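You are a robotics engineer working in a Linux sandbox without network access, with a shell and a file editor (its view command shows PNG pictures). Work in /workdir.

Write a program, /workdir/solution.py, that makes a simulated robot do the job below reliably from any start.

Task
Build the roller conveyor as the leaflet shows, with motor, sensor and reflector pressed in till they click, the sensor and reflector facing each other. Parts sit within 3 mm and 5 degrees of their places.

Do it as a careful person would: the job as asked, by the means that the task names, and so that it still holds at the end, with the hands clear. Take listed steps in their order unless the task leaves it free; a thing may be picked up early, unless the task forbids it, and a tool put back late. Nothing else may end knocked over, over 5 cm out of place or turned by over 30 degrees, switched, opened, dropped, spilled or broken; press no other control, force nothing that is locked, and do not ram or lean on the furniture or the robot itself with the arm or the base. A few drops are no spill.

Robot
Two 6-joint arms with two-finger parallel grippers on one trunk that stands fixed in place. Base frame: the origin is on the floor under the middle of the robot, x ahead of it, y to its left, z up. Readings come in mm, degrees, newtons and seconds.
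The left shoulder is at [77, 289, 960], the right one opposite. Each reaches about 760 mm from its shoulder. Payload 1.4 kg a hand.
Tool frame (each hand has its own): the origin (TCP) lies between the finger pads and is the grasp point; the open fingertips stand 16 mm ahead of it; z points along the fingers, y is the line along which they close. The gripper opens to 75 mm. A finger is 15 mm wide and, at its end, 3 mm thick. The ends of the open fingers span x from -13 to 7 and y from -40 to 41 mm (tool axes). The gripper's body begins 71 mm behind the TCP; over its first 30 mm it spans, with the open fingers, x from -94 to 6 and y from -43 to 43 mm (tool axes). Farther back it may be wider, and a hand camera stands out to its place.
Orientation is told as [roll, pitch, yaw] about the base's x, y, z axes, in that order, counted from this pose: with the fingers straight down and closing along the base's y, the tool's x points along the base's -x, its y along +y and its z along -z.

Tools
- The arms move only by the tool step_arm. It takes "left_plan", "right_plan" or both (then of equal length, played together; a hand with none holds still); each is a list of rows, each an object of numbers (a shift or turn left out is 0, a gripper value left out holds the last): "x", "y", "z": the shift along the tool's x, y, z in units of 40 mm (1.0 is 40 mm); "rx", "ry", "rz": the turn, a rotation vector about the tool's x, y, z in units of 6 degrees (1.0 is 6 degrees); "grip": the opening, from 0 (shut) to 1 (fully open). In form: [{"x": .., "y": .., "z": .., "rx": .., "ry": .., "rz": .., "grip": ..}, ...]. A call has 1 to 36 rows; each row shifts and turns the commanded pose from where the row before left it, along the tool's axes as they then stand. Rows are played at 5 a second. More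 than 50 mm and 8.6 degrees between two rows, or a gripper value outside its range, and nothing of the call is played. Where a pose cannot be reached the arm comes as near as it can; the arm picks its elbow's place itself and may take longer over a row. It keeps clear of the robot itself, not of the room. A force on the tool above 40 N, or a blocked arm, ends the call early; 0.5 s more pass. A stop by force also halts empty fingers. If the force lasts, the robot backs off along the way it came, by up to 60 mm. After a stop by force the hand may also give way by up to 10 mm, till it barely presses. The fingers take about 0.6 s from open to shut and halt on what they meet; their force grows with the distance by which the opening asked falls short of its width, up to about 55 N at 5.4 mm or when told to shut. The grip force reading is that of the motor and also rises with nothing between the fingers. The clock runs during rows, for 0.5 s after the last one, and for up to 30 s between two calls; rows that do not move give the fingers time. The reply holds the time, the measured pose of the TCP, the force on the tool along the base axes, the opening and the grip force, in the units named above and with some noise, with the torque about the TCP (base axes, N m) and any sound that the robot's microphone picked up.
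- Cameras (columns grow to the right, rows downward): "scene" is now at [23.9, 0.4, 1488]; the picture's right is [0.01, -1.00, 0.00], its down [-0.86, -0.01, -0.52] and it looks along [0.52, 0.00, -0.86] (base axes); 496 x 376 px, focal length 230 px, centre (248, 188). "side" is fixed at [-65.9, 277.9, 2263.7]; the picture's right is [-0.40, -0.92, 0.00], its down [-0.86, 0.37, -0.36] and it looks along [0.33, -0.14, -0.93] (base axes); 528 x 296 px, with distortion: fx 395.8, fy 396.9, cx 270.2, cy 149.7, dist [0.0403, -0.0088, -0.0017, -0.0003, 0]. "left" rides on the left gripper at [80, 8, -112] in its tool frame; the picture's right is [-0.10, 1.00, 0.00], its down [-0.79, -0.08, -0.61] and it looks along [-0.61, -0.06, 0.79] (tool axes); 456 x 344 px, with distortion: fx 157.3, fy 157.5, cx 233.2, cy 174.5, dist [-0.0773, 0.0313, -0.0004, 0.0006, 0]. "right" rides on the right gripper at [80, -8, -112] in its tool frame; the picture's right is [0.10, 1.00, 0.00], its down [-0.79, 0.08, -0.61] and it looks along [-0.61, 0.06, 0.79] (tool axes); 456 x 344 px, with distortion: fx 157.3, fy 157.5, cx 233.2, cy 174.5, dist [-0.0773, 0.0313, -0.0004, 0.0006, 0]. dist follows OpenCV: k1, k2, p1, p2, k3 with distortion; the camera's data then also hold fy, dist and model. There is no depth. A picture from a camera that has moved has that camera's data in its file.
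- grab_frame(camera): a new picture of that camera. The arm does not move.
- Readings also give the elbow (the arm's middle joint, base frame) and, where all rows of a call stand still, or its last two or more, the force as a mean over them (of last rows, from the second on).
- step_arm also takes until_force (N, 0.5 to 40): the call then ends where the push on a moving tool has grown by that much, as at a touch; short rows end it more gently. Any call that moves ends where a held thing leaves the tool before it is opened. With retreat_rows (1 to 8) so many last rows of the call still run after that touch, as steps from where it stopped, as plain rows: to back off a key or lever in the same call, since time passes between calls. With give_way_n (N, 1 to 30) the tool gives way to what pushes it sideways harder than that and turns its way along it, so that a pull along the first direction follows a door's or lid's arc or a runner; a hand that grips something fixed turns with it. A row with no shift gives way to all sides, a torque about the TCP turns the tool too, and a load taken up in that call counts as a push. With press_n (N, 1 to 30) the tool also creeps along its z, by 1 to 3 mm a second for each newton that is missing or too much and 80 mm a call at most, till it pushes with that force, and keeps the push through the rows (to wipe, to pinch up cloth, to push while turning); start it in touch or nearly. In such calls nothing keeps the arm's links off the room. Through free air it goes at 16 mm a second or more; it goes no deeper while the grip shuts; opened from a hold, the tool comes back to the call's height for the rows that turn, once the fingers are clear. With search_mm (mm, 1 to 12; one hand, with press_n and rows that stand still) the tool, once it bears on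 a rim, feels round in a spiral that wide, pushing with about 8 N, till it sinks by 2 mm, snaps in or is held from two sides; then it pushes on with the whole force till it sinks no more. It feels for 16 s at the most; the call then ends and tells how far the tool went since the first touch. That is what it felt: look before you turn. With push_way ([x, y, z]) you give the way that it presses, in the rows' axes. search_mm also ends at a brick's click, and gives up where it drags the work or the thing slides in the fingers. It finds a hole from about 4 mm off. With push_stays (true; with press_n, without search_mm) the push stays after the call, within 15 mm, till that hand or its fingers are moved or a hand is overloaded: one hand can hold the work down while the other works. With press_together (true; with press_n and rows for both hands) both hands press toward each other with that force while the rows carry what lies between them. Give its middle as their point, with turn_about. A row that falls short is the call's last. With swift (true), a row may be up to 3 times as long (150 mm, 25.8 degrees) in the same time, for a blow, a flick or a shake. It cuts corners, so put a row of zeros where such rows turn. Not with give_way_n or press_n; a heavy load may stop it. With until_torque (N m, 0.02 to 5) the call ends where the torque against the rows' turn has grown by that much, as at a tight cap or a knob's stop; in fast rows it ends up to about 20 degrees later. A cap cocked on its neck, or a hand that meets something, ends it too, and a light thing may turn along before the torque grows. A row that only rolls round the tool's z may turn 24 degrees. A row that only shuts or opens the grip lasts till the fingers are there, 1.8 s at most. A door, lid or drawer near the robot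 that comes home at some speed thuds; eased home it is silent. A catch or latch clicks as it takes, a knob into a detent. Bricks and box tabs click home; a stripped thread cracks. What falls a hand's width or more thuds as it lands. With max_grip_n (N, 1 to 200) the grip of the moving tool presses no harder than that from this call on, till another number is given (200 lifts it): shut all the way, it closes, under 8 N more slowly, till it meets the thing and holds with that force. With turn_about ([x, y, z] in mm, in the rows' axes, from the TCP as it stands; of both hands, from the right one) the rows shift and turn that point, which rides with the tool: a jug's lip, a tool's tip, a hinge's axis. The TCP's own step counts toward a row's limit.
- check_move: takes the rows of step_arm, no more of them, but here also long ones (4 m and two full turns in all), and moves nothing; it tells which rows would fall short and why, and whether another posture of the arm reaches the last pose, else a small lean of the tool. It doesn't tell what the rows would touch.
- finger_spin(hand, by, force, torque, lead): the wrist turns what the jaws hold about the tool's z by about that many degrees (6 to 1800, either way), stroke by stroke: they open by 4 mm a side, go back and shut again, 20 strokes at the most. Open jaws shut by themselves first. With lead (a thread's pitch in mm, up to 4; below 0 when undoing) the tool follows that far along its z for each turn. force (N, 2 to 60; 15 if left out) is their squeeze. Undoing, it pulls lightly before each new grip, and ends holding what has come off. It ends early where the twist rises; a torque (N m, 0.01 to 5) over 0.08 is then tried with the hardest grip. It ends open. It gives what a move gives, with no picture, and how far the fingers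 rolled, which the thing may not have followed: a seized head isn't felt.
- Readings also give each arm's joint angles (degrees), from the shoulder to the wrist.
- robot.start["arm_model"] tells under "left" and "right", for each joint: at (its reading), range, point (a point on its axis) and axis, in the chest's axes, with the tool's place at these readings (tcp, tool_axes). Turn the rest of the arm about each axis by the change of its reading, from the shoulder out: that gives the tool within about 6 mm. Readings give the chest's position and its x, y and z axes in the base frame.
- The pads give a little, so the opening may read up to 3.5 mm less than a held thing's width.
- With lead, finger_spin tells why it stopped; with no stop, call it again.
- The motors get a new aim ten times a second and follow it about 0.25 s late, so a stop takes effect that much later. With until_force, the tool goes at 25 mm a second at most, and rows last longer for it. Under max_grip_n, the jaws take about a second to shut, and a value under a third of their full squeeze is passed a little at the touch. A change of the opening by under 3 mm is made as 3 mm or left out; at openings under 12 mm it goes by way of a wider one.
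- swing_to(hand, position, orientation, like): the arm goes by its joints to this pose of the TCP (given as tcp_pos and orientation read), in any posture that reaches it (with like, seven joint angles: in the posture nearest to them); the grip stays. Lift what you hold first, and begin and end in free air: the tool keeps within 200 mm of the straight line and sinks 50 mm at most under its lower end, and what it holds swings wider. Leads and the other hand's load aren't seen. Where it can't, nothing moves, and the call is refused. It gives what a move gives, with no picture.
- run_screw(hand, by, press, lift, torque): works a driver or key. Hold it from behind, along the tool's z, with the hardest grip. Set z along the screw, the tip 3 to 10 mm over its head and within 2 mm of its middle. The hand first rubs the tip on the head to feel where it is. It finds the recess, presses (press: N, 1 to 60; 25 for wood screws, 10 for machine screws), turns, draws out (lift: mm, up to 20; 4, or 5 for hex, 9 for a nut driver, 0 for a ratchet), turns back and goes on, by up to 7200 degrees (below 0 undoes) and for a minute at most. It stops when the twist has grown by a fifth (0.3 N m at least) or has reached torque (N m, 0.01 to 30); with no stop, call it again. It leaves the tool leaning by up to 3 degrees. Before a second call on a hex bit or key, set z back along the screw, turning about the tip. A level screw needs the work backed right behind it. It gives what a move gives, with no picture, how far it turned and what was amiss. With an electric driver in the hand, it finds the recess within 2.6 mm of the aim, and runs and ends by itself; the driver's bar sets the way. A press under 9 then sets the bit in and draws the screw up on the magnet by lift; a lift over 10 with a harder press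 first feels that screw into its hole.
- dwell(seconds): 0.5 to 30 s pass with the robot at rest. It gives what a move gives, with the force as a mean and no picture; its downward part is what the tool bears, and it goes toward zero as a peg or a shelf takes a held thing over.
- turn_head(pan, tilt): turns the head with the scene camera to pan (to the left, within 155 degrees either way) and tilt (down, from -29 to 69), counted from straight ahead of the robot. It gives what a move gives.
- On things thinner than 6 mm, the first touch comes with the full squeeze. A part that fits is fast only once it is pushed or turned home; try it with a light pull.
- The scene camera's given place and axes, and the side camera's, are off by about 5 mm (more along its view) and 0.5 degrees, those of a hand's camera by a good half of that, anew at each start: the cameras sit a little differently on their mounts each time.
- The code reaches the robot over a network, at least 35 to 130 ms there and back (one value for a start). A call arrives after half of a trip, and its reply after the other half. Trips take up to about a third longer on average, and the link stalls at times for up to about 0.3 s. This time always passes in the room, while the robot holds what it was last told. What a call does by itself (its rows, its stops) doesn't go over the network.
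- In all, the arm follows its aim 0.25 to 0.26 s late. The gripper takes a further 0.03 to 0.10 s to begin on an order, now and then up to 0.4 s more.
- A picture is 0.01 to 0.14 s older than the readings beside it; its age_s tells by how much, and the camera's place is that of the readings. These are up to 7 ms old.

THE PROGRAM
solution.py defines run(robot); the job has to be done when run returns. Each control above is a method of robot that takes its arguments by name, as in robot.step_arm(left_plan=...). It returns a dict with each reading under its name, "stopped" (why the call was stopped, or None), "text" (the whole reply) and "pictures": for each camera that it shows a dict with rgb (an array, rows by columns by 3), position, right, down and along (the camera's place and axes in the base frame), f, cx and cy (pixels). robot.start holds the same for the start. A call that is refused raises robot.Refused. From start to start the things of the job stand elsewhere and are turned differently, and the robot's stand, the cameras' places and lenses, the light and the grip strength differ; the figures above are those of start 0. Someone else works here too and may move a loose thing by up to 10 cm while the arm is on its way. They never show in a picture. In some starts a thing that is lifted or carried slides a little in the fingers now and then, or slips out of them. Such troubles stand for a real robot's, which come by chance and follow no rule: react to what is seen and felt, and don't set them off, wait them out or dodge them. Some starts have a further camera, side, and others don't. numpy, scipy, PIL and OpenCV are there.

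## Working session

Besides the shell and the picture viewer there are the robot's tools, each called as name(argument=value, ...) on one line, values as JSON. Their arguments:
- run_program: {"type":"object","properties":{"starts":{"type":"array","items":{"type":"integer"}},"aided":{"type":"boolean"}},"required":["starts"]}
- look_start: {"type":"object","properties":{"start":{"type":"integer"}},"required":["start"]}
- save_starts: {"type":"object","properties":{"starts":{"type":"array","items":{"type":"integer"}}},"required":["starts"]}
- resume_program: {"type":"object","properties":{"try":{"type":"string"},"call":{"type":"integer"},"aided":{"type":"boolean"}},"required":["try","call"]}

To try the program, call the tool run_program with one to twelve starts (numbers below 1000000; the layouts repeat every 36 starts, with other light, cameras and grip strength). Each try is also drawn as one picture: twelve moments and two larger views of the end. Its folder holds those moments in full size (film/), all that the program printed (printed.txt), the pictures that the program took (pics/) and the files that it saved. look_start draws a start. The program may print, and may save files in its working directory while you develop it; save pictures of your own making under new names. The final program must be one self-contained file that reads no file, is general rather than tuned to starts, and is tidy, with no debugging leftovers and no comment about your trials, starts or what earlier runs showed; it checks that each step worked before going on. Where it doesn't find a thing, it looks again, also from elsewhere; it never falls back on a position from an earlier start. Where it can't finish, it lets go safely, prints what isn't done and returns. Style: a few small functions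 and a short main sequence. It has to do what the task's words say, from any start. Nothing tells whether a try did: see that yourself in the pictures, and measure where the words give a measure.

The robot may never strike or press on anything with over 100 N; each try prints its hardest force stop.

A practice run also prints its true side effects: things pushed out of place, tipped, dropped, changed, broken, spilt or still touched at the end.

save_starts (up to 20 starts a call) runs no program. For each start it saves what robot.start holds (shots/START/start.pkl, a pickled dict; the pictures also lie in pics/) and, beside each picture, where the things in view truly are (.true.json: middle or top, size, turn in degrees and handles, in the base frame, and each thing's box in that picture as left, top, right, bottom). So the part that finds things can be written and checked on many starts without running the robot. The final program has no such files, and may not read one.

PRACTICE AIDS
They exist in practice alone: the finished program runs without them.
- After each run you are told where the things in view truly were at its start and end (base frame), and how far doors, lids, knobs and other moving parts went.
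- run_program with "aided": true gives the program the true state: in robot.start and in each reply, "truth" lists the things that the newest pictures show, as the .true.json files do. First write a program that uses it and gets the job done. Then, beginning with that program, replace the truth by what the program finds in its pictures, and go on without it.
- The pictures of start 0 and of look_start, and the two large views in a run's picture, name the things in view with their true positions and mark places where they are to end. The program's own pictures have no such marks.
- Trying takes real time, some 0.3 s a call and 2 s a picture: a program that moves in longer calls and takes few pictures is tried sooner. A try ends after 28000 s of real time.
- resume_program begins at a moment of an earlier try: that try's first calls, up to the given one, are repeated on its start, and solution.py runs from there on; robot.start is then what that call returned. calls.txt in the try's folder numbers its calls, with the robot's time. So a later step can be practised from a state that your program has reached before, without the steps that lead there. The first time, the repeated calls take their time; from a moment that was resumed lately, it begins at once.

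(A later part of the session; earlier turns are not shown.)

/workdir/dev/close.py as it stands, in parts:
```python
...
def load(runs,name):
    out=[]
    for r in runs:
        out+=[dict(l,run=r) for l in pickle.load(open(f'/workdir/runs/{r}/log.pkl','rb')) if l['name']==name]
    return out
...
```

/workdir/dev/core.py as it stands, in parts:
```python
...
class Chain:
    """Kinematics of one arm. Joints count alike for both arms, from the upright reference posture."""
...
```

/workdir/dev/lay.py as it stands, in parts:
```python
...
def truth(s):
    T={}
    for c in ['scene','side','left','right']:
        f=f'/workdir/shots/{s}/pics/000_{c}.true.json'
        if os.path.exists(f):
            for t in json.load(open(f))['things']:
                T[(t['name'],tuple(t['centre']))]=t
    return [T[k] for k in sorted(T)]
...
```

```bash
cd /workdir; cat src/p3_shapes.py; cat dev/build.py dev/lay.py
```

```text
# ---------------------------------------------------------------- shapes of the things

class Solid:
    """A convex polygon drawn out along an axis."""

    def __init__(self, colour, polygon, low, high, axis=2, smooth=False):
        polygon = np.array(polygon, np.float32)
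        polygon = polygon if cv2.contourArea(polygon, True) > 0 else polygon[::-1]
        e = np.eye(3)[axis]
        ring = polygon @ np.eye(3)[[(axis + 1) % 3, (axis + 2) % 3]]
        A, B = ring + low * e, ring + high * e
        N = np.cross(np.roll(ring, -1, 0) - ring, e)
        N /= norm(N, axis=1)[:, None]
        self.colour, self.corners, self.axis = colour, np.r_[A, B], e
        self.planes = np.r_[np.c_[N, (N * A).sum(1)], [np.r_[e, high], np.r_[-e, -low]]]
        self.edges = []      # two ends, the normals of the two faces, whether it shows only as an outline
        for i in range(len(N)):
            self.edges += [(A[i - 1], A[i], N[i - 1], -e, False), (B[i - 1], B[i], N[i - 1], e, False),
                           (A[i], B[i], N[i - 1], N[i], smooth)]

    def holds(self, points, slack=0.0):
        return (points @ self.planes[:, :3].T - self.planes[:, 3]).max(1) < slack

    def patches(self, step):
        """Rows of [point, normal, area] spread over the faces."""
        for plane in self.planes:
            n = plane[:3]
            u = np.roll(self.axis, 1) if abs(n @ self.axis) > 0.5 else self.axis
            axes = np.array([u, np.cross(n, u)])
            face = self.corners[np.abs(self.corners @ n - plane[3]) < 1e-3] @ axes.T
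            size = np.ptp(face, axis=0)
            counts = np.ceil(size / step).astype(int)
            cells = (np.array(list(np.ndindex(*counts))) + 0.5) * size / counts + face.min(0)
            for point in cells @ axes + n * plane[3]:
                if self.holds(point[None], 1e-3)[0]:
                    yield np.r_[point, n, (size / counts).prod()]


def box(colour, x, y, z):
    """Each extent is a pair of bounds or a half width."""
    (x0, x1), (y0, y1) = [(-v, v) if np.isscalar(v) else v for v in (x, y)]
    return Solid(colour, [(x0, y0), (x1, y0), (x1, y1), (x0, y1)], *z)


def circle(a, b, radius, count):
    t = np.arange(count) * 2 * np.pi / count
    return np.c_[np.cos(t), np.sin(t)] * radius * (1 + (np.pi / count) ** 2 / 4) + (a, b)


def rod(colour, a, b, radius, low, high, axis=2, count=8):
    return Solid(colour, circle(a, b, radius, count), low, high, axis, smooth=True)


def socket(colour, x, y, outer, wall, z):
    (x0, x1), (y0, y1) = (x - outer[0], x + outer[0]), (y - outer[1], y + outer[1])
    return ([box(colour, (x0, x1), span, z) for span in ((y0, y0 + wall), (y1 - wall, y1))]
            + [box(colour, span, (y0 + wall, y1 - wall), z) for span in ((x0, x0 + wall), (x1 - wall, x1))])


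def mark(points, normal=(0, 0, 1), closed=True):
    """Lines drawn on a face."""
    points, normal = np.array(points, float), np.array(normal, float)
    return [(points[i - 1], points[i], normal, normal, False) for i in range(0 if closed else 1, len(points))]


def hole(x, y, z, radius):
    return mark(np.c_[circle(x, y, radius, 10), np.full(10, z)])


class Shape:
    """Points along the edges and on the faces of some solids, to be compared with pictures."""

    def __init__(self, solids, marks=(), step=5.0):
        self.solids = solids
        self.corners = np.concatenate([s.corners for s in solids])
        self.middle = (self.corners.min(0) + self.corners.max(0)) / 2
        self.radius = norm(self.corners - self.middle, axis=1).max()
        rows = []
        for a, b, n1, n2, smooth in [e for s in solids for e in s.edges] + list(marks):
            length = norm(b - a)
            count = max(1, round(length / step))
            rows += [np.r_[a + (b - a) * (k + 0.5) / count, (b - a) / length, n1, n2, smooth, length / count]
                     for k in range(count)]
        rows = np.array(rows)
        P, t, n1, n2 = (rows[:, i:i + 3] for i in (0, 3, 6, 9))
        bend = (n1 * n2).sum(1)[:, None]
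        across = [(m * bend - n) / np.sqrt(np.maximum(1 - bend ** 2, 1e-9)) for m, n in ((n1, n2), (n2, n1))]
        first, second = self.holds(P + 0.05 * (n1 + across[0])), self.holds(P + 0.05 * (n2 + across[1]))
        ahead = self.holds(P + 0.05 * (n1 + n2))
        keep = (~first & ~second & ~ahead) | ((first ^ second) & ahead & (rows[:, 12] == 0))
        self.points, self.tangents, self.normals = P[keep], t[keep], np.stack([n1, n2])[:, keep]
        self.smooth, self.lengths, self.drawn = rows[keep, 12] > 0, rows[keep, 13], bend[keep, 0] > 0.999
        faces = [(row, s.colour) for s in solids for row in s.patches(2 * step)]
        faces = [(row, colour) for row, colour in faces if not self.holds(row[None, :3] + 0.05 * row[3:6])[0]]
        self.patches, self.colours = np.array([f[0] for f in faces]), np.array([f[1] for f in faces])

    def holds(self, points):
        return np.any([s.holds(points) for s in self.solids], 0)

    def hides(self, eye, points, grow=-0.08):
        """Which points the solids hide from the eye, all in the shape's frame."""
        hidden = np.zeros(len(points), bool)
        for solid in self.solids:
            N, d = solid.planes[:, :3], solid.planes[:, 3:] + grow
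            here, there = N @ points.T - d, (N @ eye)[:, None] - d
            t = here / (here - there + 1e-12)
            enter = np.where(here > 0, np.where(there > 0, 2, t), 0).max(0)
            hidden |= enter < np.where((here <= 0) & (there > 0), t, 1).min(0)
        return hidden


def bed_shape():
    solids = [box('slate', 140, 105, (2.5, 10))]
    solids += [rod('steel', x, y, 2.5, 10, 22.6) for x in (-80, 80) for y in (-61, 61)]
    solids += socket('red', 40, 88, (10.5, 10.5), 3, (10, 22.2)) + socket('blue', 40, -88, (10.5, 10.5), 3, (10, 22.2))
    return Shape(solids + socket('steel', -80, 0, (17.6, 23.7), 2.4, (10, 14.6)))


def frame_shape():
    cuts = [(-106, 2.4)] + [(x, 3.4) for x in SLOTS] + [(106, 2.4)]
    ends = [-120] + [x + s * w for x, w in cuts for s in (-1, 1)] + [120]
    teeth = [Solid('steel', [(42.7, a), (55.6, a), (58.8, a + 2), (58.8, b - 2), (55.6, b), (42.7, b)], -3, 3, axis=1)
             for a, b in zip(ends[::2], ends[1::2])]
    pins = [rod('steel', x, 0, 2.5, 58.8, 69.7) for x in (-60, 60)]
    return Shape([box('steel', 120, 3, (0, 42.7)), box('steel', 120, (3, 26), (0, 5))] + teeth + pins,
                 hole(-80, 15, 5, 3.6) + hole(80, 15, 5, 3.6))


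def roller_shape(colour):
    return Shape([rod(colour, 0, 0, 11, -40.5, 40.5, axis=0, count=16)]
                 + [rod('steel', 0, 0, 2.5, *span, axis=0) for span in ((-52, -40.5), (40.5, 52))], step=4)


def motor_shape():
    return Shape([box('black', 20, 14, (0, 30)), box('steel', 11, 14.1, (8.6, 30.1)),
                  rod('orange', 0, 21, 13, 25, 37, axis=0, count=16)], step=3)


def post_shape(head, marks=()):
    return Shape([box('steel', 7, 7, (0, 10)), box('steel', 12, 12, (10, 14)), box('steel', 7, 7, (14, 74))] + head,
                 marks, step=3)


def leaflet_shape():
    face = np.array([(0, 0), (265, 135), (264, 137), (-1, 2)])
    return Shape([Solid('paper', face, -210, 210, axis=1)], step=12)


def grasps(width, points, pitches, spins=(0, 180), facing=np.eye(4), cost=0.0):
    """Tool poses on a part, with the pads' middle at these (x, z), each with its width and its cost."""
    return [(shift(x, 0, z) @ facing @ turn('z', spin) @ turn('y', pitch) @ DOWN @ shift(z=-PAD), width,
             cost + extra + (pitch / 30) ** 2)
            for x, z, extra in points for spin in spins for pitch in pitches]


def give(rolls, yaws=(0,), roll_cost=1.0):
    """Turns of the hand about the pads' middle which the part follows as the fingers shut, with their cost."""
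    return [(turn('z', yaw) @ turn('x', roll), roll_cost * (roll / 12) ** 2 + (yaw / 12) ** 2 + bool(roll or yaw))
            for roll in rolls for yaw in yaws]


class Kind:
    """What all things of one sort share. Parts lie along their x; posts face along it."""

    def __init__(self, name, shape, bulk, grips=(), slack=give([0]), rests=(np.eye(4),), half_turn=False):
        self.name, self.shape, self.slack, self.rests, self.half_turn = name, shape, slack, rests, half_turn
        self.bulk = np.array(bulk, float)        # rounded boxes: middle, half size, radius
        self.grips, self.widths, self.costs = [np.array(v) for v in zip(*grips)] or [None] * 3


PAD = 8.0                                        # the pads' middle lies this far ahead of the TCP
SLOTS = [-80, -40, 0, 40, 80]
PITCHES = [-50, -42, -34, -26, -18, -9, 0, 12, 24, 34]
ALL_ROUND = range(-180, 180, 9)
LEANS, SKEWS = [0, -10, 10, -20, 20, -30, 30], [0, -15, 15, -30, 30]
POST_PITCHES = [-66, -58] + PITCHES + [44]
POST_BULK = [(0, 0, 37, 7, 7, 37, 0), (0, 0, 12, 12, 12, 2, 0)]

BED = Kind('bed', bed_shape(), [(0, 0, 5, 140, 105, 5, 0), (40, 88, 16, 10.5, 10.5, 6, 0),
                                (40, -88, 16, 10.5, 10.5, 6, 0), (-80, 0, 12, 17.6, 23.7, 2.6, 0)]
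           + [(x, y, 16, 0, 0, 6, 2.5) for x in (-80, 80) for y in (-61, 61)])
LEAFLET = Kind('leaflet', leaflet_shape(), [(100 + z / 4, 0, z + 13, 100 - z / 4, 212, 14, 0) for z in range(0, 260, 27)])
CRADLE = Kind('cradle', Shape([box('wood', 115, 35, (0, 9))], step=7), [(0, 0, 6, 115, 35, 6, 0)], half_turn=True)
STAND = Kind('stand', Shape([box('wood', 60, 25, (0, 8))]), [(0, 0, 4, 60, 25, 4, 0), (0, 0, 9, 44, 12, 9, 0)],
             half_turn=True)
FRAME = Kind('side frame', frame_shape(),
             [(0, 0, 29.5, 120, 3, 29.5, 0), (0, 14.5, 2.5, 120, 11.5, 2.5, 0)]
             + [(x, 0, 63, 0, 0, 4.5, 2.5) for x in (-60, 60)],
             grasps(6, [(x, 40, (x / 40) ** 2) for x in (0, -20, 20, -55, 55, -95, 95)], PITCHES), give(LEANS, SKEWS))
RAIL = Kind('guide rail', Shape([box('yellow', 95, 7, (0, 16))], hole(-60, 0, 16, 3) + hole(60, 0, 16, 3)),
            [(0, 0, 8, 95, 7, 8, 0)],
            grasps(14, [(x, 11, (x / 30) ** 2) for x in (0, -30, 30, -70, 70)], PITCHES),
            give(LEANS[:5], SKEWS), half_turn=True)
ROLLER, DRIVE_ROLLER = (
    Kind(name, roller_shape(colour), [(0, 0, 0, 34, 0, 0, 11), (0, 0, 0, 50, 0, 0, 2.5)],
         grasps(22, [(x, z, (x / 15) ** 2 + (z / 2) ** 2) for x in (0, -25, 25) for z in (0, 3)], PITCHES),
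         give(LEANS, SKEWS, 0.5), [shift(z=11)], half_turn=True)
    for name, colour in (('steel roller', 'steel'), ('drive roller', 'green')))
STOP = Kind('end stop', Shape([box('red', 56, 1.8, (14, 59.8)), box('red', 41.4, 7, (0, 14)),
                               box('black', 30, 5.5, (42, 60))], step=4),
            [(0, 0, 37, 56, 2, 23, 0), (0, 0, 7, 41.5, 7, 7, 0), (0, 0, 51, 30, 5.5, 9, 0)],
            grasps(11, [(x, 50, (x / 15) ** 2) for x in (0, -18, 18)], PITCHES), give(LEANS, SKEWS), half_turn=True)
MOTOR = Kind('motor', motor_shape(), [(0, 0, 15, 20, 14, 15, 0), (31, 0, 21, 3, 8, 8, 4)],
             grasps(28, [(0, 20, 0)], PITCHES)
             + grasps(57, [(8.5, 19, 0)], ALL_ROUND, facing=turn('z', 90), cost=1)
             + [g for s in (-90, 90) for g in grasps(30, [(0, 15, 0)], PITCHES, facing=turn('x', s) @ shift(z=3))],
             give(LEANS[:5], SKEWS), [np.eye(4)] + [shift(z=14) @ turn('x', s) for s in (-90, 90)])
ARROW = [(-9.3, -2.9), (-9.3, 2.9), (0.5, 2.9), (0.5, 7.7), (11.4, 0), (0.5, -7.7), (0.5, -2.9)]
SENSOR = Kind('sensor', post_shape([box('blue', 13, 10, (74, 104))], mark([(x, y, 104) for x, y in ARROW])),
              POST_BULK + [(1, 0, 89, 14, 10, 15, 0)],
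              grasps(20, [(0, 88, 0)], POST_PITCHES) + grasps(14, [(0, 55, 1)], POST_PITCHES[:4], (0, 90, 180, 270))
              + grasps(27, [(0.5, 92, 1)], POST_PITCHES, (90, 270)), give([0, -6, 6]))
REFLECTOR = Kind('reflector', post_shape([box('black', 5, 14, (74, 104)), box('red', (5, 7), 13, (75, 103))]),
                 POST_BULK + [(1, 0, 89, 6, 14, 15, 0)],
                 grasps(28, [(0, 88, 0.5)], POST_PITCHES) + grasps(14, [(0, 55, 1)], POST_PITCHES[:4], (0, 90, 180, 270))
                 + grasps(12, [(1, 88, 0)], POST_PITCHES, (90, 270)), give([0, -6, 6]))


class Thing:
    def __init__(self, kind, pose):
        self.kind, self.pose = kind, pose
        self.fitted = False

    @property
    def middle(self):
        return apply(self.pose, self.kind.shape.middle[None])[0]


import glob,sys
src=''.join(open(f).read() for f in sorted(glob.glob('/workdir/src/p*.py')))
open('/workdir/dev/core.py','w').write(src)
import json,glob,os,pickle
def truth(s):
    T={}
    for c in ['scene','side','left','right']:
        f=f'/workdir/shots/{s}/pics/000_{c}.true.json'
        if os.path.exists(f):
            for t in json.load(open(f))['things']:
                T[(t['name'],tuple(t['centre']))]=t
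    return [T[k] for k in sorted(T)]
if __name__=='__main__':
    import numpy as np
    from collections import defaultdict
    R=defaultdict(list)
    for s in range(40):
        T=truth(s); d=pickle.load(open(f'/workdir/shots/{s}/start.pkl','rb'))
        b=[t for t in T if t['name']=='conveyor bed'][0]
        m=[t for t in T if t['name']=='gear motor'][0]
        print(s,len(T),list(d['pictures']),'bed',b['centre'],b['yaw'],'motor',m['centre'],m['yaw'],m['tilt'],m['size'],'head',d['head pan, tilt'], d['pictures']['scene']['f'],d['pictures']['left']['f'],d['pictures']['left']['rgb'].shape,d['pictures']['scene']['rgb'].shape,d['chest position'])
        for t in T: R[t['name']].append(t['centre']+[t['tilt']])
    for k,v in R.items():
        v=np.array(v); print(k,v.min(0),v.max(0),sorted(set(map(tuple,v[:,2:].tolist()))))
```

```bash
cd /workdir; cat dev/vis.py; cat dev/f2.py; cat solution.py | head -80; cat dev/close.py dev/m0.py dev/m1.py dev/sheet.py
```

```text
import numpy as np, cv2
from scipy.spatial.transform import Rotation as Rot
from kin import pose,rodr
inv=np.linalg.inv
GAM=[2.]; OPT=dict(crease=.3,share=1,sn=1,kp=0)
def xf(T,P): return P@T[:3,:3].T+T[:3,3]
def twist(v): return pose(rodr(v[3:]),v[:3])
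def untwist(T): return np.r_[T[:3,3],cv2.Rodrigues(T[:3,:3])[0].ravel()]
def flat(x,y,z,yaw): return pose(rodr([0,0,np.radians(yaw)]),[x,y,z])
class Solid:
    """convex polygon (counter-clockwise) drawn out along an axis"""
    def __init__(s,poly,lo,hi,axis=2,smooth=False,tag=0):
        poly=np.array(poly,float); n=len(poly); s.tag=tag
        o=[(axis+1)%3,(axis+2)%3,axis]
        def up(p2,h):
            P=np.zeros((len(p2),3)); P[:,o]=np.c_[p2,np.full(len(p2),h)]; return P
        A,B=up(poly,lo),up(poly,hi); d=np.roll(poly,-1,0)-poly
        N=up(np.c_[d[:,1],-d[:,0]]/np.linalg.norm(d,axis=1)[:,None],0); e=np.eye(3)[axis]
        s.planes=np.r_[np.c_[N,(N*A).sum(1)],[np.r_[e,hi]],[np.r_[-e,-lo]]]
        s.verts=np.r_[A,B]; s.edges=[]
        for i in range(n):
            j=(i+1)%n
            s.edges+=[(A[i],A[j],N[i],-e,0),(B[i],B[j],N[i],e,0),(A[i],B[i],N[i-1],N[i],smooth)]
def box(x0,x1,y0,y1,z0,z1,**k): return Solid([(x0,y0),(x1,y0),(x1,y1),(x0,y1)],z0,z1,**k)
def ring(a,b,r,n): 
    t=np.arange(n)*2*np.pi/n; return np.c_[a+r*np.cos(t),b+r*np.sin(t)]
def cyl(a,b,r,lo,hi,axis=2,n=12,**k): return Solid(ring(a,b,r*(1+(np.pi/n)**2/6),n),lo,hi,axis,True,**k)
def decal(P,normal):
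    P=np.array(P,float); n=np.array(normal,float)
    return [(P[i-1],P[i],n,n,0) for i in range(len(P))]
def disc(x,y,z,r,n=10): return decal(np.c_[ring(x,y,r*(1+(np.pi/n)**2/2),n),np.full(n,z)],[0,0,1])
class Shape:
    def __init__(s,solids,decals=(),step=4,like=None):
        s.solids=solids; m=max(len(a.planes) for a in solids)
        s.planes=np.array([a.planes[np.arange(m)%len(a.planes)] for a in solids])
        s.verts=np.concatenate([a.verts for a in solids])
        E=[e+(a.tag,) for a in solids for e in a.edges]+[e+(-1,) for e in decals]
        s.counts=like.counts if like else [max(1,int(np.linalg.norm(e[1]-e[0])/step+.5)) for e in E]
        rows=[]
        for i,((a,b,n1,n2,sm,tag),c) in enumerate(zip(E,s.counts)):
            L=np.linalg.norm(b-a)
            rows+=[np.r_[a+(b-a)*(k+.5)/c,(b-a)/L,n1,n2,sm,L/c,tag,i] for k in range(c)]
        D=np.array(rows)
        if like: s.keep=like.keep
        else:
            P,n1,n2=D[:,:3],D[:,6:9],D[:,9:12]
            t1=np.cross(n1,D[:,3:6]); t1*=-np.sign((t1*n2).sum(1)-1e-9)[:,None]
            t2=np.cross(n2,D[:,3:6]); t2*=-np.sign((t2*n1).sum(1)-1e-9)[:,None]
            a,b=s.inside(P+.1*(n1+t1)),s.inside(P+.1*(n2+t2)); c=s.inside(P+.1*(n1+n2))
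            s.keep=(D[:,14]<0)|(~a&~b&~c)|((a^b)&c&(D[:,12]==0))
        D=D[s.keep]; s.P,s.t,s.n1,s.n2=D[:,:3],D[:,3:6],D[:,6:9],D[:,9:12]; s.smooth=D[:,12]>0; s.len=D[:,13]; s.tag=D[:,14]; s.edge=D[:,15].astype(int)
    def inside(s,P):
        return ((s.planes[:,:,:3]@P.T-s.planes[:,:,3:]).max(1)<0).any(0)
    def hides(s,eye,P,grow=-.08):
        """which of the points P are hidden from eye (both in the shape's frame)"""
        out=np.zeros(len(P),bool)
        for a in s.solids:
            N,d=a.planes[:,:3],a.planes[:,3:]+grow
            f0=N@P.T-d; f1=(N@eye)[:,None]-d
            t=f0/(f0-f1+1e-12)
            enter=np.where(f0>0,np.where(f1>0,2,t),0).max(0); leave=np.where((f0<=0)&(f1>0),t,1).min(0)
            out|=enter<leave
        return out
    def seen(s,eye):
        v=eye-s.P; a,b=(v*s.n1).sum(1),(v*s.n2).sum(1)
        i=np.flatnonzero(np.where(s.smooth,a*b<0,(a>0)|(b>0)))
        return i[~s.hides(eye,s.P[i])]
class View:
    def __init__(s,pic):
        s.rgb=pic['rgb']; s.h,s.w=s.rgb.shape[:2]
        u,_,v=np.linalg.svd(np.array([pic['right'],pic['down'],pic['along']]).T)
        s.T=pose(u@v,pic['position'])
        s.f=np.array([pic['f'],pic.get('fy',pic['f'])]); s.c=np.array([pic['cx'],pic['cy']])-.5
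        s.dist=np.array(pic.get('dist',np.zeros(5)),float)
        s.img=cv2.GaussianBlur(255*(s.rgb.astype(np.float32)/255)**GAM[0],(0,0),.6)
    def project(s,P):
        z=np.maximum(P[...,2],1.); x,y=P[...,0]/z,P[...,1]/z; r=np.minimum(x*x+y*y,4)
        k1,k2,p1,p2,k3=s.dist; g=1+r*(k1+r*(k2+r*k3))
        return np.stack([x*g+2*p1*x*y+p2*(r+2*x*x),y*g+p1*(r+2*y*y)+2*p2*x*y],-1)*s.f+s.c
    def rays(s,uv):
        K=np.array([[s.f[0],0,s.c[0]],[0,s.f[1],s.c[1]],[0,0,1]])
        p=cv2.undistortPointsIter(np.array(uv,float).reshape(-1,1,2),K,s.dist,None,None,(3,30,1e-4))[:,0]
        return np.c_[p,np.ones(len(p))]
    def sample(s,uv,img=None):
        return cv2.remap(s.img if img is None else img,uv.astype(np.float32),None,cv2.INTER_LINEAR,borderMode=cv2.BORDER_REPLICATE)
    def within(s,uv,m=3): return (uv[...,0]>m)&(uv[...,0]<s.w-1-m)&(uv[...,1]>m)&(uv[...,1]<s.h-1-m)
def edge_offsets(view,uv,n,sigma,reach=None):
    """shift along n to the likeliest edge near each point, and how far to trust it"""
    reach=int(2.5*sigma+2); o=np.arange(-reach,reach+.1,.5); t=np.c_[-n[:,1],n[:,0]]
    G=uv[:,None]+o[:,None]*n[:,None]
    I=sum(view.sample(G+k*t[:,None]) for k in(-1.2,0,1.2))/3
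    g=np.linalg.norm(I[:,2:]-I[:,:-2],axis=2)/1.73; o=o[1:-1]
    a,b,c=g[:,:-2],g[:,1:-1],g[:,2:]
    peak=(b>a)&(b>=c); pos=o[1:-1]+.25*(c-a)/np.maximum(2*b-a-c,1e-6)*peak
    b=b/(GAM[0]*(I[:,2:-2].mean(2)+25/GAM[0]**2))
    w=peak*b*b/(b*b+.035**2)*np.sqrt(b+1e-6)*np.exp(-.5*(pos/sigma)**2)
    k=w.argmax(1); r=np.arange(len(k)); b=b[r,k]; d=pos[r,k]
    return d,peak[r,k]*b*b/(b*b+.035**2)*np.exp(-.5*(d/sigma)**2)*w[r,k]/(w.sum(1)+1e-9),b
def observe(view,shape,T,sigma,hide=None,idx=None):
    """T: shape in camera frame. returns idx, normals, offsets, weights, jacobian for a twist in the shape's frame"""
    i=shape.seen(inv(T)[:3,3]) if idx is None else idx
    P=xf(T,shape.P[i]); uv=view.project(P)
    ok=view.within(uv)&(P[:,2]>20)
    if hide is not None: ok&=~hide(P,uv)
    i,P,uv=i[ok],P[ok],uv[ok]
    if len(i)==0: return i,uv,uv,np.zeros(0),np.zeros(0),np.zeros((0,6)),np.zeros(0)
    D=np.stack([view.project(P+.1*T[:3,k])-uv for k in range(3)],-1)*10
    t=(D@shape.t[i][:,:,None])[...,0]; L=np.linalg.norm(t,axis=1); n=np.c_[t[:,1],-t[:,0]]/(L[:,None]+1e-9)
    d,w,b=edge_offsets(view,uv,n,sigma)
    a=(n[:,None]@D)[:,0]; span=L*shape.len[i]; size=np.minimum(span/3,1.5)
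    v=inv(T)[:3,3]-shape.P[i]
    kind=np.where(((v*shape.n1[i]).sum(1)*(v*shape.n2[i]).sum(1)<0)|(shape.tag[i]<0),1,OPT['crease'])
    if sigma<3.5 and OPT['share']:
        hit=uv+d[:,None]*n; t=t/(L[:,None]+1e-9); st=np.maximum(span,2)*.7; sn=max(sigma*OPT['sn'],.5)
        across=hit@n.T-(uv*n).sum(1); along=hit@t.T-(uv*t).sum(1)
        rival=kind*span/(2.507*st)*np.exp(-.5*(along/st)**2-.5*(across/sn)**2)*(n@n.T)**8
        own=kind*np.exp(-.5*(d/sn)**2)
        w=w*own/np.maximum(rival.sum(1),own+1e-9)
    w=w*kind**OPT['kp']; size=size*kind
    return i,uv,n,d,w*size/kind,np.c_[a,np.cross(shape.P[i],a)],size
def fit(view,shape,T,prior=(30,30,30,.1,.1,.1),sigmas=(6,6,4,4,3,2,2,1.4,1,1,1),hide=None):
    T0=T; W=np.diag(1/np.array(prior,float)**2)
    for s in sigmas:
        i,uv,n,d,w,Jm,size=observe(view,shape,T,s,hide)
        H=(Jm.T*w)@Jm/s**2
        T=T@twist(np.linalg.solve(H+W,(Jm.T*w)@d/s**2-W@untwist(inv(T0)@T)))
    return T,w.sum()/(size.sum()+1e-9),H,size.sum()
def draw(view,items,s=3,box=None,gamma=.7,hide=None):
    im=cv2.resize((255*(view.rgb/255)**gamma).astype(np.uint8),None,fx=s,fy=s,interpolation=cv2.INTER_CUBIC)
    for shape,T in items:
        i,uv,n,d,w,_,size=observe(view,shape,T,1,hide)
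        for p,k in zip(uv,w/(size+1e-9)):
            c=np.round((p+.5)*s-.5).astype(int)
            cv2.circle(im,tuple(c.tolist()),1 if s>3.5 else 0,(0,255,0) if k>.35 else (255,0,255),-1)
            if s<=3.5: im[c[1]:c[1]+2,c[0]:c[0]+2]=(0,255,0) if k>.35 else (255,0,255)
    if box is not None: im=im[int(box[1]*s):int(box[3]*s),int(box[0]*s):int(box[2]*s)]
    return im
def rectify(view,T,xr,yr,z,s=4,axes=(0,1,2)):
    X,Y=np.meshgrid(np.arange(xr[0],xr[1],1/s),np.arange(yr[1],yr[0],-1/s))
    P=np.zeros(X.shape+(3,)); P[...,axes[0]]=X; P[...,axes[1]]=Y; P[...,axes[2]]=z
    im=cv2.remap((255*(view.rgb/255)**.6).astype(np.uint8),view.project(xf(T,P)).astype(np.float32),None,cv2.INTER_CUBIC)
    for x in range(int(np.ceil(xr[0]/10))*10,int(xr[1]),10):
        for y in range(int(np.ceil(yr[0]/10))*10,int(yr[1]),10):
            cv2.circle(im,(int((x-xr[0])*s),int((yr[1]-y)*s)),2 if x%50==0 and y%50==0 else 1,(0,255,255) if x and y else (255,0,0),-1)
    return im
from m1 import *
from scipy.optimize import least_squares
import kin
O=[];keys=[]
for st in(0,2,5,6,20,30):
    L=pickle.load(open(f'/workdir/runs/009_start{st}/log.pkl','rb'))[1:]
    for h in('left','right'):
        S=[l for l in L if l['h']==h]
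        X=np.mean([inv(pose(kin.R_of(l['r'][h+'_orientation']),l['r'][h+'_tcp_pos']))@View(l['pic']).T for l in S],0); u,_,v=np.linalg.svd(X[:3,:3]); X[:3,:3]=u@v
        keys.append((st,h))
        for w in(75,45,22):
            A=[l for l in S if abs(l['r'][h+'_grip_width']-w)<2]
            p=dict(A[0]['pic']); p['rgb']=np.sort([l['pic']['rgb'] for l in A],0)[-2:].mean(0)
            O.append(dict(v=View(p),k=len(keys)-1,X=X,w=np.mean([l['r'][h+'_grip_width'] for l in A])))
names='xa ta za xb tb zb xc tc zc xd id xe ie'.split()
p0=np.array([3,1.5,16,5,6.5,-10,7,24,-48,-4,0,-45,2.])
def lines(p,w):
    xa,ta,za,xb,tb,zb,xc,tc,zc,xd,i_d,xe,ie=p; out=[]
    for s in(1,-1):
        A,B,C,D,E=[np.array([x,s*(w/2+y),z]) for x,y,z in((xa,ta,za),(xb,tb,zb),(xc,tc,zc),(xd,i_d,16),(xe,ie,-32))]
        for a,b,n in((A,B,6),(B,C,10),(D,E,14)): out+=[(a+(b-a)*(k+.5)/n,b-a) for k in range(n)]
        out.append((np.array([xa,s*(w/2+ta/2),za]),np.array([0,1.,0])))
    return np.array([o[0] for o in out]),np.array([o[1] for o in out])
def proj(x,o):
    P,t=lines(x[:13],o['w']); T=inv(o['X'])@twist(x[13+6*o['k']:19+6*o['k']])
    return o['v'].project(xf(T,P)),o['v'].project(xf(T,P+t*.01))
x=np.r_[p0,np.zeros(72)]; sig=np.r_[[3,2,.5,3,3,5,3,4,1,3,1,10,3],[2,2,3,.004,.004,.004]*12]; x0=x.copy()
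for s in(4,3,2,1.5,1,1,1):
    for o in O:
        a,b=proj(x,o); t=b-a; t/=np.linalg.norm(t,axis=1)[:,None]; n=np.c_[t[:,1],-t[:,0]]
        d,w,_=edge_offsets(o['v'],a,n,s); o['hit']=a+d[:,None]*n; o['n']=n; o['wt']=np.sqrt(w)
    res=lambda x:np.concatenate([((proj(x,o)[0]-o['hit'])*o['n']).sum(1)*o['wt']/.8 for o in O]+[(x-x0)/sig])
    r=least_squares(res,x,max_nfev=4); x=r.x
print(dict(zip(names,x[:13].round(1).tolist()))); print(x[13:].reshape(-1,6)*[1,1,1,57,57,57]); print(np.sqrt(np.mean(r.fun[:-85]**2))*.4)
print(np.mean([((proj(x,o)[0]-o['hit'])*o['n']).sum(1) for o in O],0))

ims=[]
for o in O[:2]+O[15:17]:
    m=cv2.resize((255*(o['v'].rgb/255)**.6).astype(np.uint8),None,fx=5,fy=5,interpolation=cv2.INTER_CUBIC)
    for p in proj(x,o)[0]: cv2.circle(m,tuple(((p+.5)*5-.5).round().astype(int).tolist()),1,(255,0,0),-1)
    ims.append(m[700:1150,700:1700])
sheet(ims,'/workdir/view/a.png',cols=2,s=1,rot=False)
import sys; sys.path.insert(0,'/workdir/dev')
from core import *
import pickle,kin
def run(robot):
    log=[]; rng=np.random.default_rng(1)
    B=Drive.BAND
    for h,s in(('left',1),('right',-1)):
        a=Drive(robot,h)
        T=flat(330 if s>0 else 520,300*s,900,0)@turn('y',0 if s>0 else -15)@DOWN
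        a.read(robot.swing_to(hand=h,position=T[:3,3].tolist(),orientation=kin.o_of(T[:3,:3]).tolist())); g=a.aim=a.chain.solve(T)
        def step(aims,tag):
            q0=a.q; a0=a.aim; a.play(aims); log.append(dict(h=h,tag=tag,q0=q0,a0=a0,aim=a.aim,q=a.q,g=g,n=len(aims)))
        sg=np.array([1,1,-1,1,1,1])
        for u in np.r_[np.arange(0,2.01,.15),np.arange(1.9,-2.01,-.15),np.arange(-1.9,2,.15)]: step([g+u*B*sg],'stair')
        for i in range(48):
            n=[1,3,6,12][i%4]; t=g+rng.uniform(-3,3,6)*B
            step(list(np.linspace(a.aim,t,n+1)[1:]),'ramp'); step([t],'hold')
    pickle.dump(log,open('log.pkl','wb'))
import sys,pickle,numpy as np,cv2
sys.path.insert(0,'/workdir/dev')
from sheet import sheet
def load(runs,name):
    out=[]
    for r in runs:
        out+=[dict(l,run=r) for l in pickle.load(open(f'/workdir/runs/{r}/log.pkl','rb')) if l['name']==name]
    return out
RUNS=['008_start0','008_start3','008_start34','008_start13']
from close import *
from ba import *
def Tw(t):
    return flat(t['centre'][0],t['centre'][1],740,t['yaw'])
def near(l):
    c=[t for t in l['truth'] if t['name']==l['name']]
    v=View(l['pic'])
    def off(t):
        P=xf(inv(v.T),np.array([t['centre']]))[0]; return np.linalg.norm(P)
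    return min(c,key=off) if c else None
def crop(l,t,m=12,s=3):
    v=View(l['pic']); T=inv(v.T)@Tw(t); a=np.array(t['size'])/2
    B=np.array([[x*a[0],y*a[1],z] for x in(-1,1) for y in(-1,1) for z in(0,t['foot_top_z'][1]-740)])
    uv=v.project(xf(T,B)); lo=np.maximum(uv.min(0)-m,0).astype(int); hi=np.minimum(uv.max(0)+m,[v.w,v.h]).astype(int)
    return np.ascontiguousarray(v.rgb[lo[1]:hi[1],lo[0]:hi[0]])
if __name__=='__main__':
    L=load(RUNS,sys.argv[1]); a,b=int(sys.argv[2]),int(sys.argv[3])
    ims=[crop(l,near(l)) for l in L[a:b] if near(l)]
    print(len(L),[m.shape for m in ims])
    sheet(ims,'/workdir/view/a.png',cols=int(sys.argv[4]),s=float(sys.argv[5]),gamma=.75)
from m0 import *
import itertools
def corner_hide(P,uv): return shut_hide(P,uv)|(np.hypot(P[:,0],P[:,1])>1.3*P[:,2])
def prism(poly,lo,hi,axis,**k):
    poly=np.array(poly,float); d=np.roll(poly,-1,0)
    if (poly[:,0]*d[:,1]-poly[:,1]*d[:,0]).sum()<0: poly=poly[::-1]
    return Solid(poly,lo,hi,axis,**k)
def align(l,S,Ts,rng=(-12,0,12),hide=corner_hide,prior=(15,15,8,.06,.06,.08)):
    v=View(l['pic']); best=None; c=[]
    for T0 in Ts:
        for dx,dy in itertools.product(rng,rng):
            T=inv(v.T)@pose(np.eye(3),[dx,dy,0])@T0
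            T,q,H,n=fit(v,S,T,prior,(6,4,3,2,1.4),hide); c.append((q,T))
    c.sort(key=lambda a:-a[0])
    for q,T in c[:3]:
        T,q,H,n=fit(v,S,T,(30,30,30,.1,.1,.1),(3,2,2,1.4,1.4,1,1,1),hide)
        if best is None or q>best['q']: best=dict(v=v,T=T,q=q,hide=hide,n=n)
    return best
def show(obs,S,dst='/workdir/view/a.png',cols=2,s=3,m=10):
    ims=[]
    for o in obs:
        uv=o['v'].project(xf(o['T'],S.verts)); lo=np.maximum(uv.min(0)-m,0); hi=np.minimum(uv.max(0)+m,[456,344])
        ims.append(np.ascontiguousarray(draw(o['v'],[(S,o['T'])],s,(lo[0],lo[1],hi[0],hi[1]),hide=o['hide'])))
    sheet(ims,dst,cols=cols,s=1)
def frame(p):
    t,h,hs,c,cz=p['t'],p['h'],p['hs'],p['c'],p['cz']
    S=[box(-120,120,0,t,0,hs),box(-120,120,t,p['W'],0,p['ft'])]
    cuts=[(-p['e'],p['ew'])]+[(k*p['pitch'],p['sw']) for k in range(-2,3)]+[(p['e'],p['ew'])]
    xs=[-120]+[x+s*w for x,w in cuts for s in(-1,1)]+[120]
    for a,b in zip(xs[::2],xs[1::2]):
        S.append(prism([(hs,a),(h-cz,a),(h,a+c),(h,b-c),(h-cz,b),(hs,b)],0,t,1))
    S+=[cyl(s*p['px'],t/2,p['pr'],h,p['ph'],n=8) for s in(1,-1)]
    return S,disc(p['hx'],p['hy'],p['ft'],p['hr'])+disc(-p['hx'],p['hy'],p['ft'],p['hr'])
FP=dict(t=5,h=58,hs=44,c=3,cz=3,W=29,ft=4,e=104,ew=2.5,pitch=40,sw=3.3,px=60,pr=2.2,ph=70,hx=80,hy=17,hr=3.2)
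if __name__=='__main__':
    S=Shape(*frame(FP),step=5); obs=[]
    for l in load(RUNS,'side frame'):
        t=near(l)
        if not t: continue
        o=align(l,S,[Tw(t)@flat(0,0,0,a)@flat(0,-14.5,0,0) for a in(0,180)]); obs.append(o)
        print(round(o['q'],2),int(o['n']),untwist(inv(Tw(t))@o['v'].T@o['T'])*[1,1,1,57,57,57])
    pickle.dump(obs,open('o_frame.pkl','wb'))
import sys,glob
from PIL import Image, ImageDraw
def sheet(files,dst,cols=3,s=1.4,rot=True,box=None,gamma=1):
    ims=[]
    for f in files:
        m=Image.open(f).convert('RGB') if isinstance(f,str) else Image.fromarray(f)
        if rot: m=m.rotate(180)
        if box: m=m.crop(box)
        if gamma!=1: m=m.point(lambda v:int(255*(v/255)**gamma))
        m=m.resize((int(m.width*s),int(m.height*s)),Image.BICUBIC)
        if isinstance(f,str): ImageDraw.Draw(m).text((3,3),f.split('/')[-1],fill=(255,255,0))
        ims.append(m)
    w,h=max(m.width for m in ims),max(m.height for m in ims); rows=-(-len(ims)//cols)
    o=Image.new('RGB',(w*cols,h*rows))
    for i,m in enumerate(ims): o.paste(m,(i%cols*w,i//cols*h))
    o.save(dst)
```

View /workdir/start0/pics/000_scene.png

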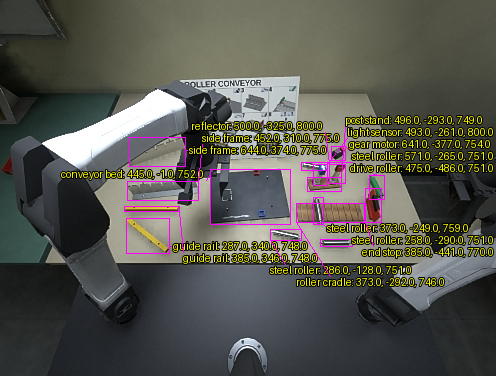

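```bash
cd /workdir; export OMP_NUM_THREADS=1 OPENBLAS_NUM_THREADS=1; python dev/build.py; cd dev; python -c "
import time; t=time.time()
from core import *
print(time.time()-t)
from lay import truth
for t in truth(0): print(t)
import pickle
d=pickle.load(open('../shots/0/start.pkl','rb'))
for s in ('left','right'):
    c=Chain(d,s); print(c.base,c.links,c.low,c.high)
for k in (BED,LEAFLET,CRADLE,STAND,FRAME,RAIL,ROLLER,STOP,MOTOR,SENSOR,REFLECTOR): print(k.name,len(k.shape.points),len(k.shape.patches),None if k.grips is None else len(k.grips))
"
```

```text
0.47324180603027344
{'name': 'conveyor bed', 'centre': [445.0, -1.0, 752.0], 'size': [280.0, 210.0, 24.0], 'yaw': -85.0, 'tilt': 0, 'foot_top_z': [740.0, 764.0], 'box': [378, 137, 610, 218]}
{'name': 'drive roller', 'centre': [475.0, -486.0, 751.0], 'size': [22.0, 104.0, 22.0], 'yaw': 98.0, 'tilt': 0, 'foot_top_z': [740.0, 762.0], 'box': [265, 162, 274, 192]}
{'name': 'end stop', 'centre': [385.0, -441.0, 770.0], 'size': [14.0, 112.0, 60.0], 'yaw': -96.0, 'tilt': 0, 'foot_top_z': [740.0, 800.0], 'box': [287, 129, 317, 178]}
{'name': 'gear motor', 'centre': [641.0, -377.0, 754.0], 'size': [28.0, 56.0, 34.0], 'yaw': -37.0, 'tilt': 90, 'foot_top_z': [740.0, 768.0]}
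{'name': 'guide rail', 'centre': [287.0, 340.0, 748.0], 'size': [190.0, 14.0, 16.0], 'yaw': 55.0, 'tilt': 0, 'foot_top_z': [740.0, 756.0]}
{'name': 'guide rail', 'centre': [385.0, 346.0, 748.0], 'size': [190.0, 14.0, 16.0], 'yaw': -90.0, 'tilt': 0, 'foot_top_z': [740.0, 756.0]}
{'name': 'light sensor', 'centre': [493.0, -261.0, 800.0], 'size': [24.0, 28.0, 104.0], 'yaw': -83.0, 'tilt': 0, 'foot_top_z': [748.0, 852.0], 'box': [345, 188, 378, 224]}
{'name': 'post stand', 'centre': [496.0, -293.0, 749.0], 'size': [120.0, 50.0, 18.0], 'yaw': -83.0, 'tilt': 0, 'foot_top_z': [740.0, 758.0], 'box': [312, 179, 363, 194]}
{'name': 'reflector', 'centre': [500.0, -325.0, 800.0], 'size': [28.0, 24.0, 104.0], 'yaw': -83.0, 'tilt': 0, 'foot_top_z': [748.0, 852.0], 'box': [321, 188, 349, 222]}
{'name': 'roller cradle', 'centre': [373.0, -292.0, 746.0], 'size': [230.0, 70.0, 12.0], 'yaw': -90.0, 'tilt': 0, 'foot_top_z': [740.0, 752.0], 'box': [308, 131, 428, 166]}
{'name': 'side frame', 'centre': [452.0, 310.0, 775.0], 'size': [240.0, 29.0, 70.0], 'yaw': -82.0, 'tilt': 0, 'foot_top_z': [740.0, 810.0], 'box': [571, 189, 609, 210]}
{'name': 'side frame', 'centre': [644.0, 374.0, 775.0], 'size': [240.0, 29.0, 70.0], 'yaw': 116.0, 'tilt': 0, 'foot_top_z': [740.0, 810.0], 'box': [513, 231, 622, 274]}
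{'name': 'steel roller', 'centre': [258.0, -290.0, 751.0], 'size': [22.0, 104.0, 22.0], 'yaw': -180.0, 'tilt': 0, 'foot_top_z': [740.0, 762.0], 'box': [370, 86, 439, 104]}
{'name': 'steel roller', 'centre': [286.0, -128.0, 751.0], 'size': [22.0, 104.0, 22.0], 'yaw': 167.0, 'tilt': 0, 'foot_top_z': [740.0, 762.0], 'box': [460, 93, 554, 127]}
{'name': 'steel roller', 'centre': [373.0, -249.0, 759.0], 'size': [22.0, 104.0, 22.0], 'yaw': -90.0, 'tilt': 6, 'foot_top_z': [747.0, 771.0], 'box': [368, 132, 404, 172]}
{'name': 'steel roller', 'centre': [571.0, -265.0, 751.0], 'size': [22.0, 104.0, 22.0], 'yaw': 166.0, 'tilt': 0, 'foot_top_z': [740.0, 762.0], 'box': [322, 199, 350, 212]}
[ 60.  300.1 960.2] [[ 1.99719766e+01 -0.00000000e+00  0.00000000e+00]
 [ 7.84532715e-02 -0.00000000e+00  2.64001842e+02]
 [ 2.44925077e+02  0.00000000e+00  6.00210436e+01]
 [ 0.00000000e+00  0.00000000e+00 -7.39989516e+01]
 [-4.39836770e+01  0.00000000e+00 -1.66344409e+02]] [-173.  -88.  -88. -178.  -88. -118.] [148. 118.  85.  -2.  88. 118.]
[  60.  -299.9  960.2] [[ 2.00171360e+01  0.00000000e+00  0.00000000e+00]
 [-6.17171007e-02 -0.00000000e+00  2.64020995e+02]
 [ 2.45045262e+02 -0.00000000e+00  5.99956481e+01]
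 [ 0.00000000e+00  0.00000000e+00 -7.39457220e+01]
 [-4.39453943e+01 -0.00000000e+00 -1.66332688e+02]] [-148.  -88.  -88. -178.  -88. -118.] [173. 118.  85.  -2.  88. 118.]
bed 848 1512 None
leaflet 244 504 None
cradle 176 214 None
stand 144 154 None
side frame 600 628 140
guide rail 196 160 100
steel roller 432 226 120
end stop 334 346 60
motor 316 277 140
sensor 364 317 68
reflector 404 297 68
```

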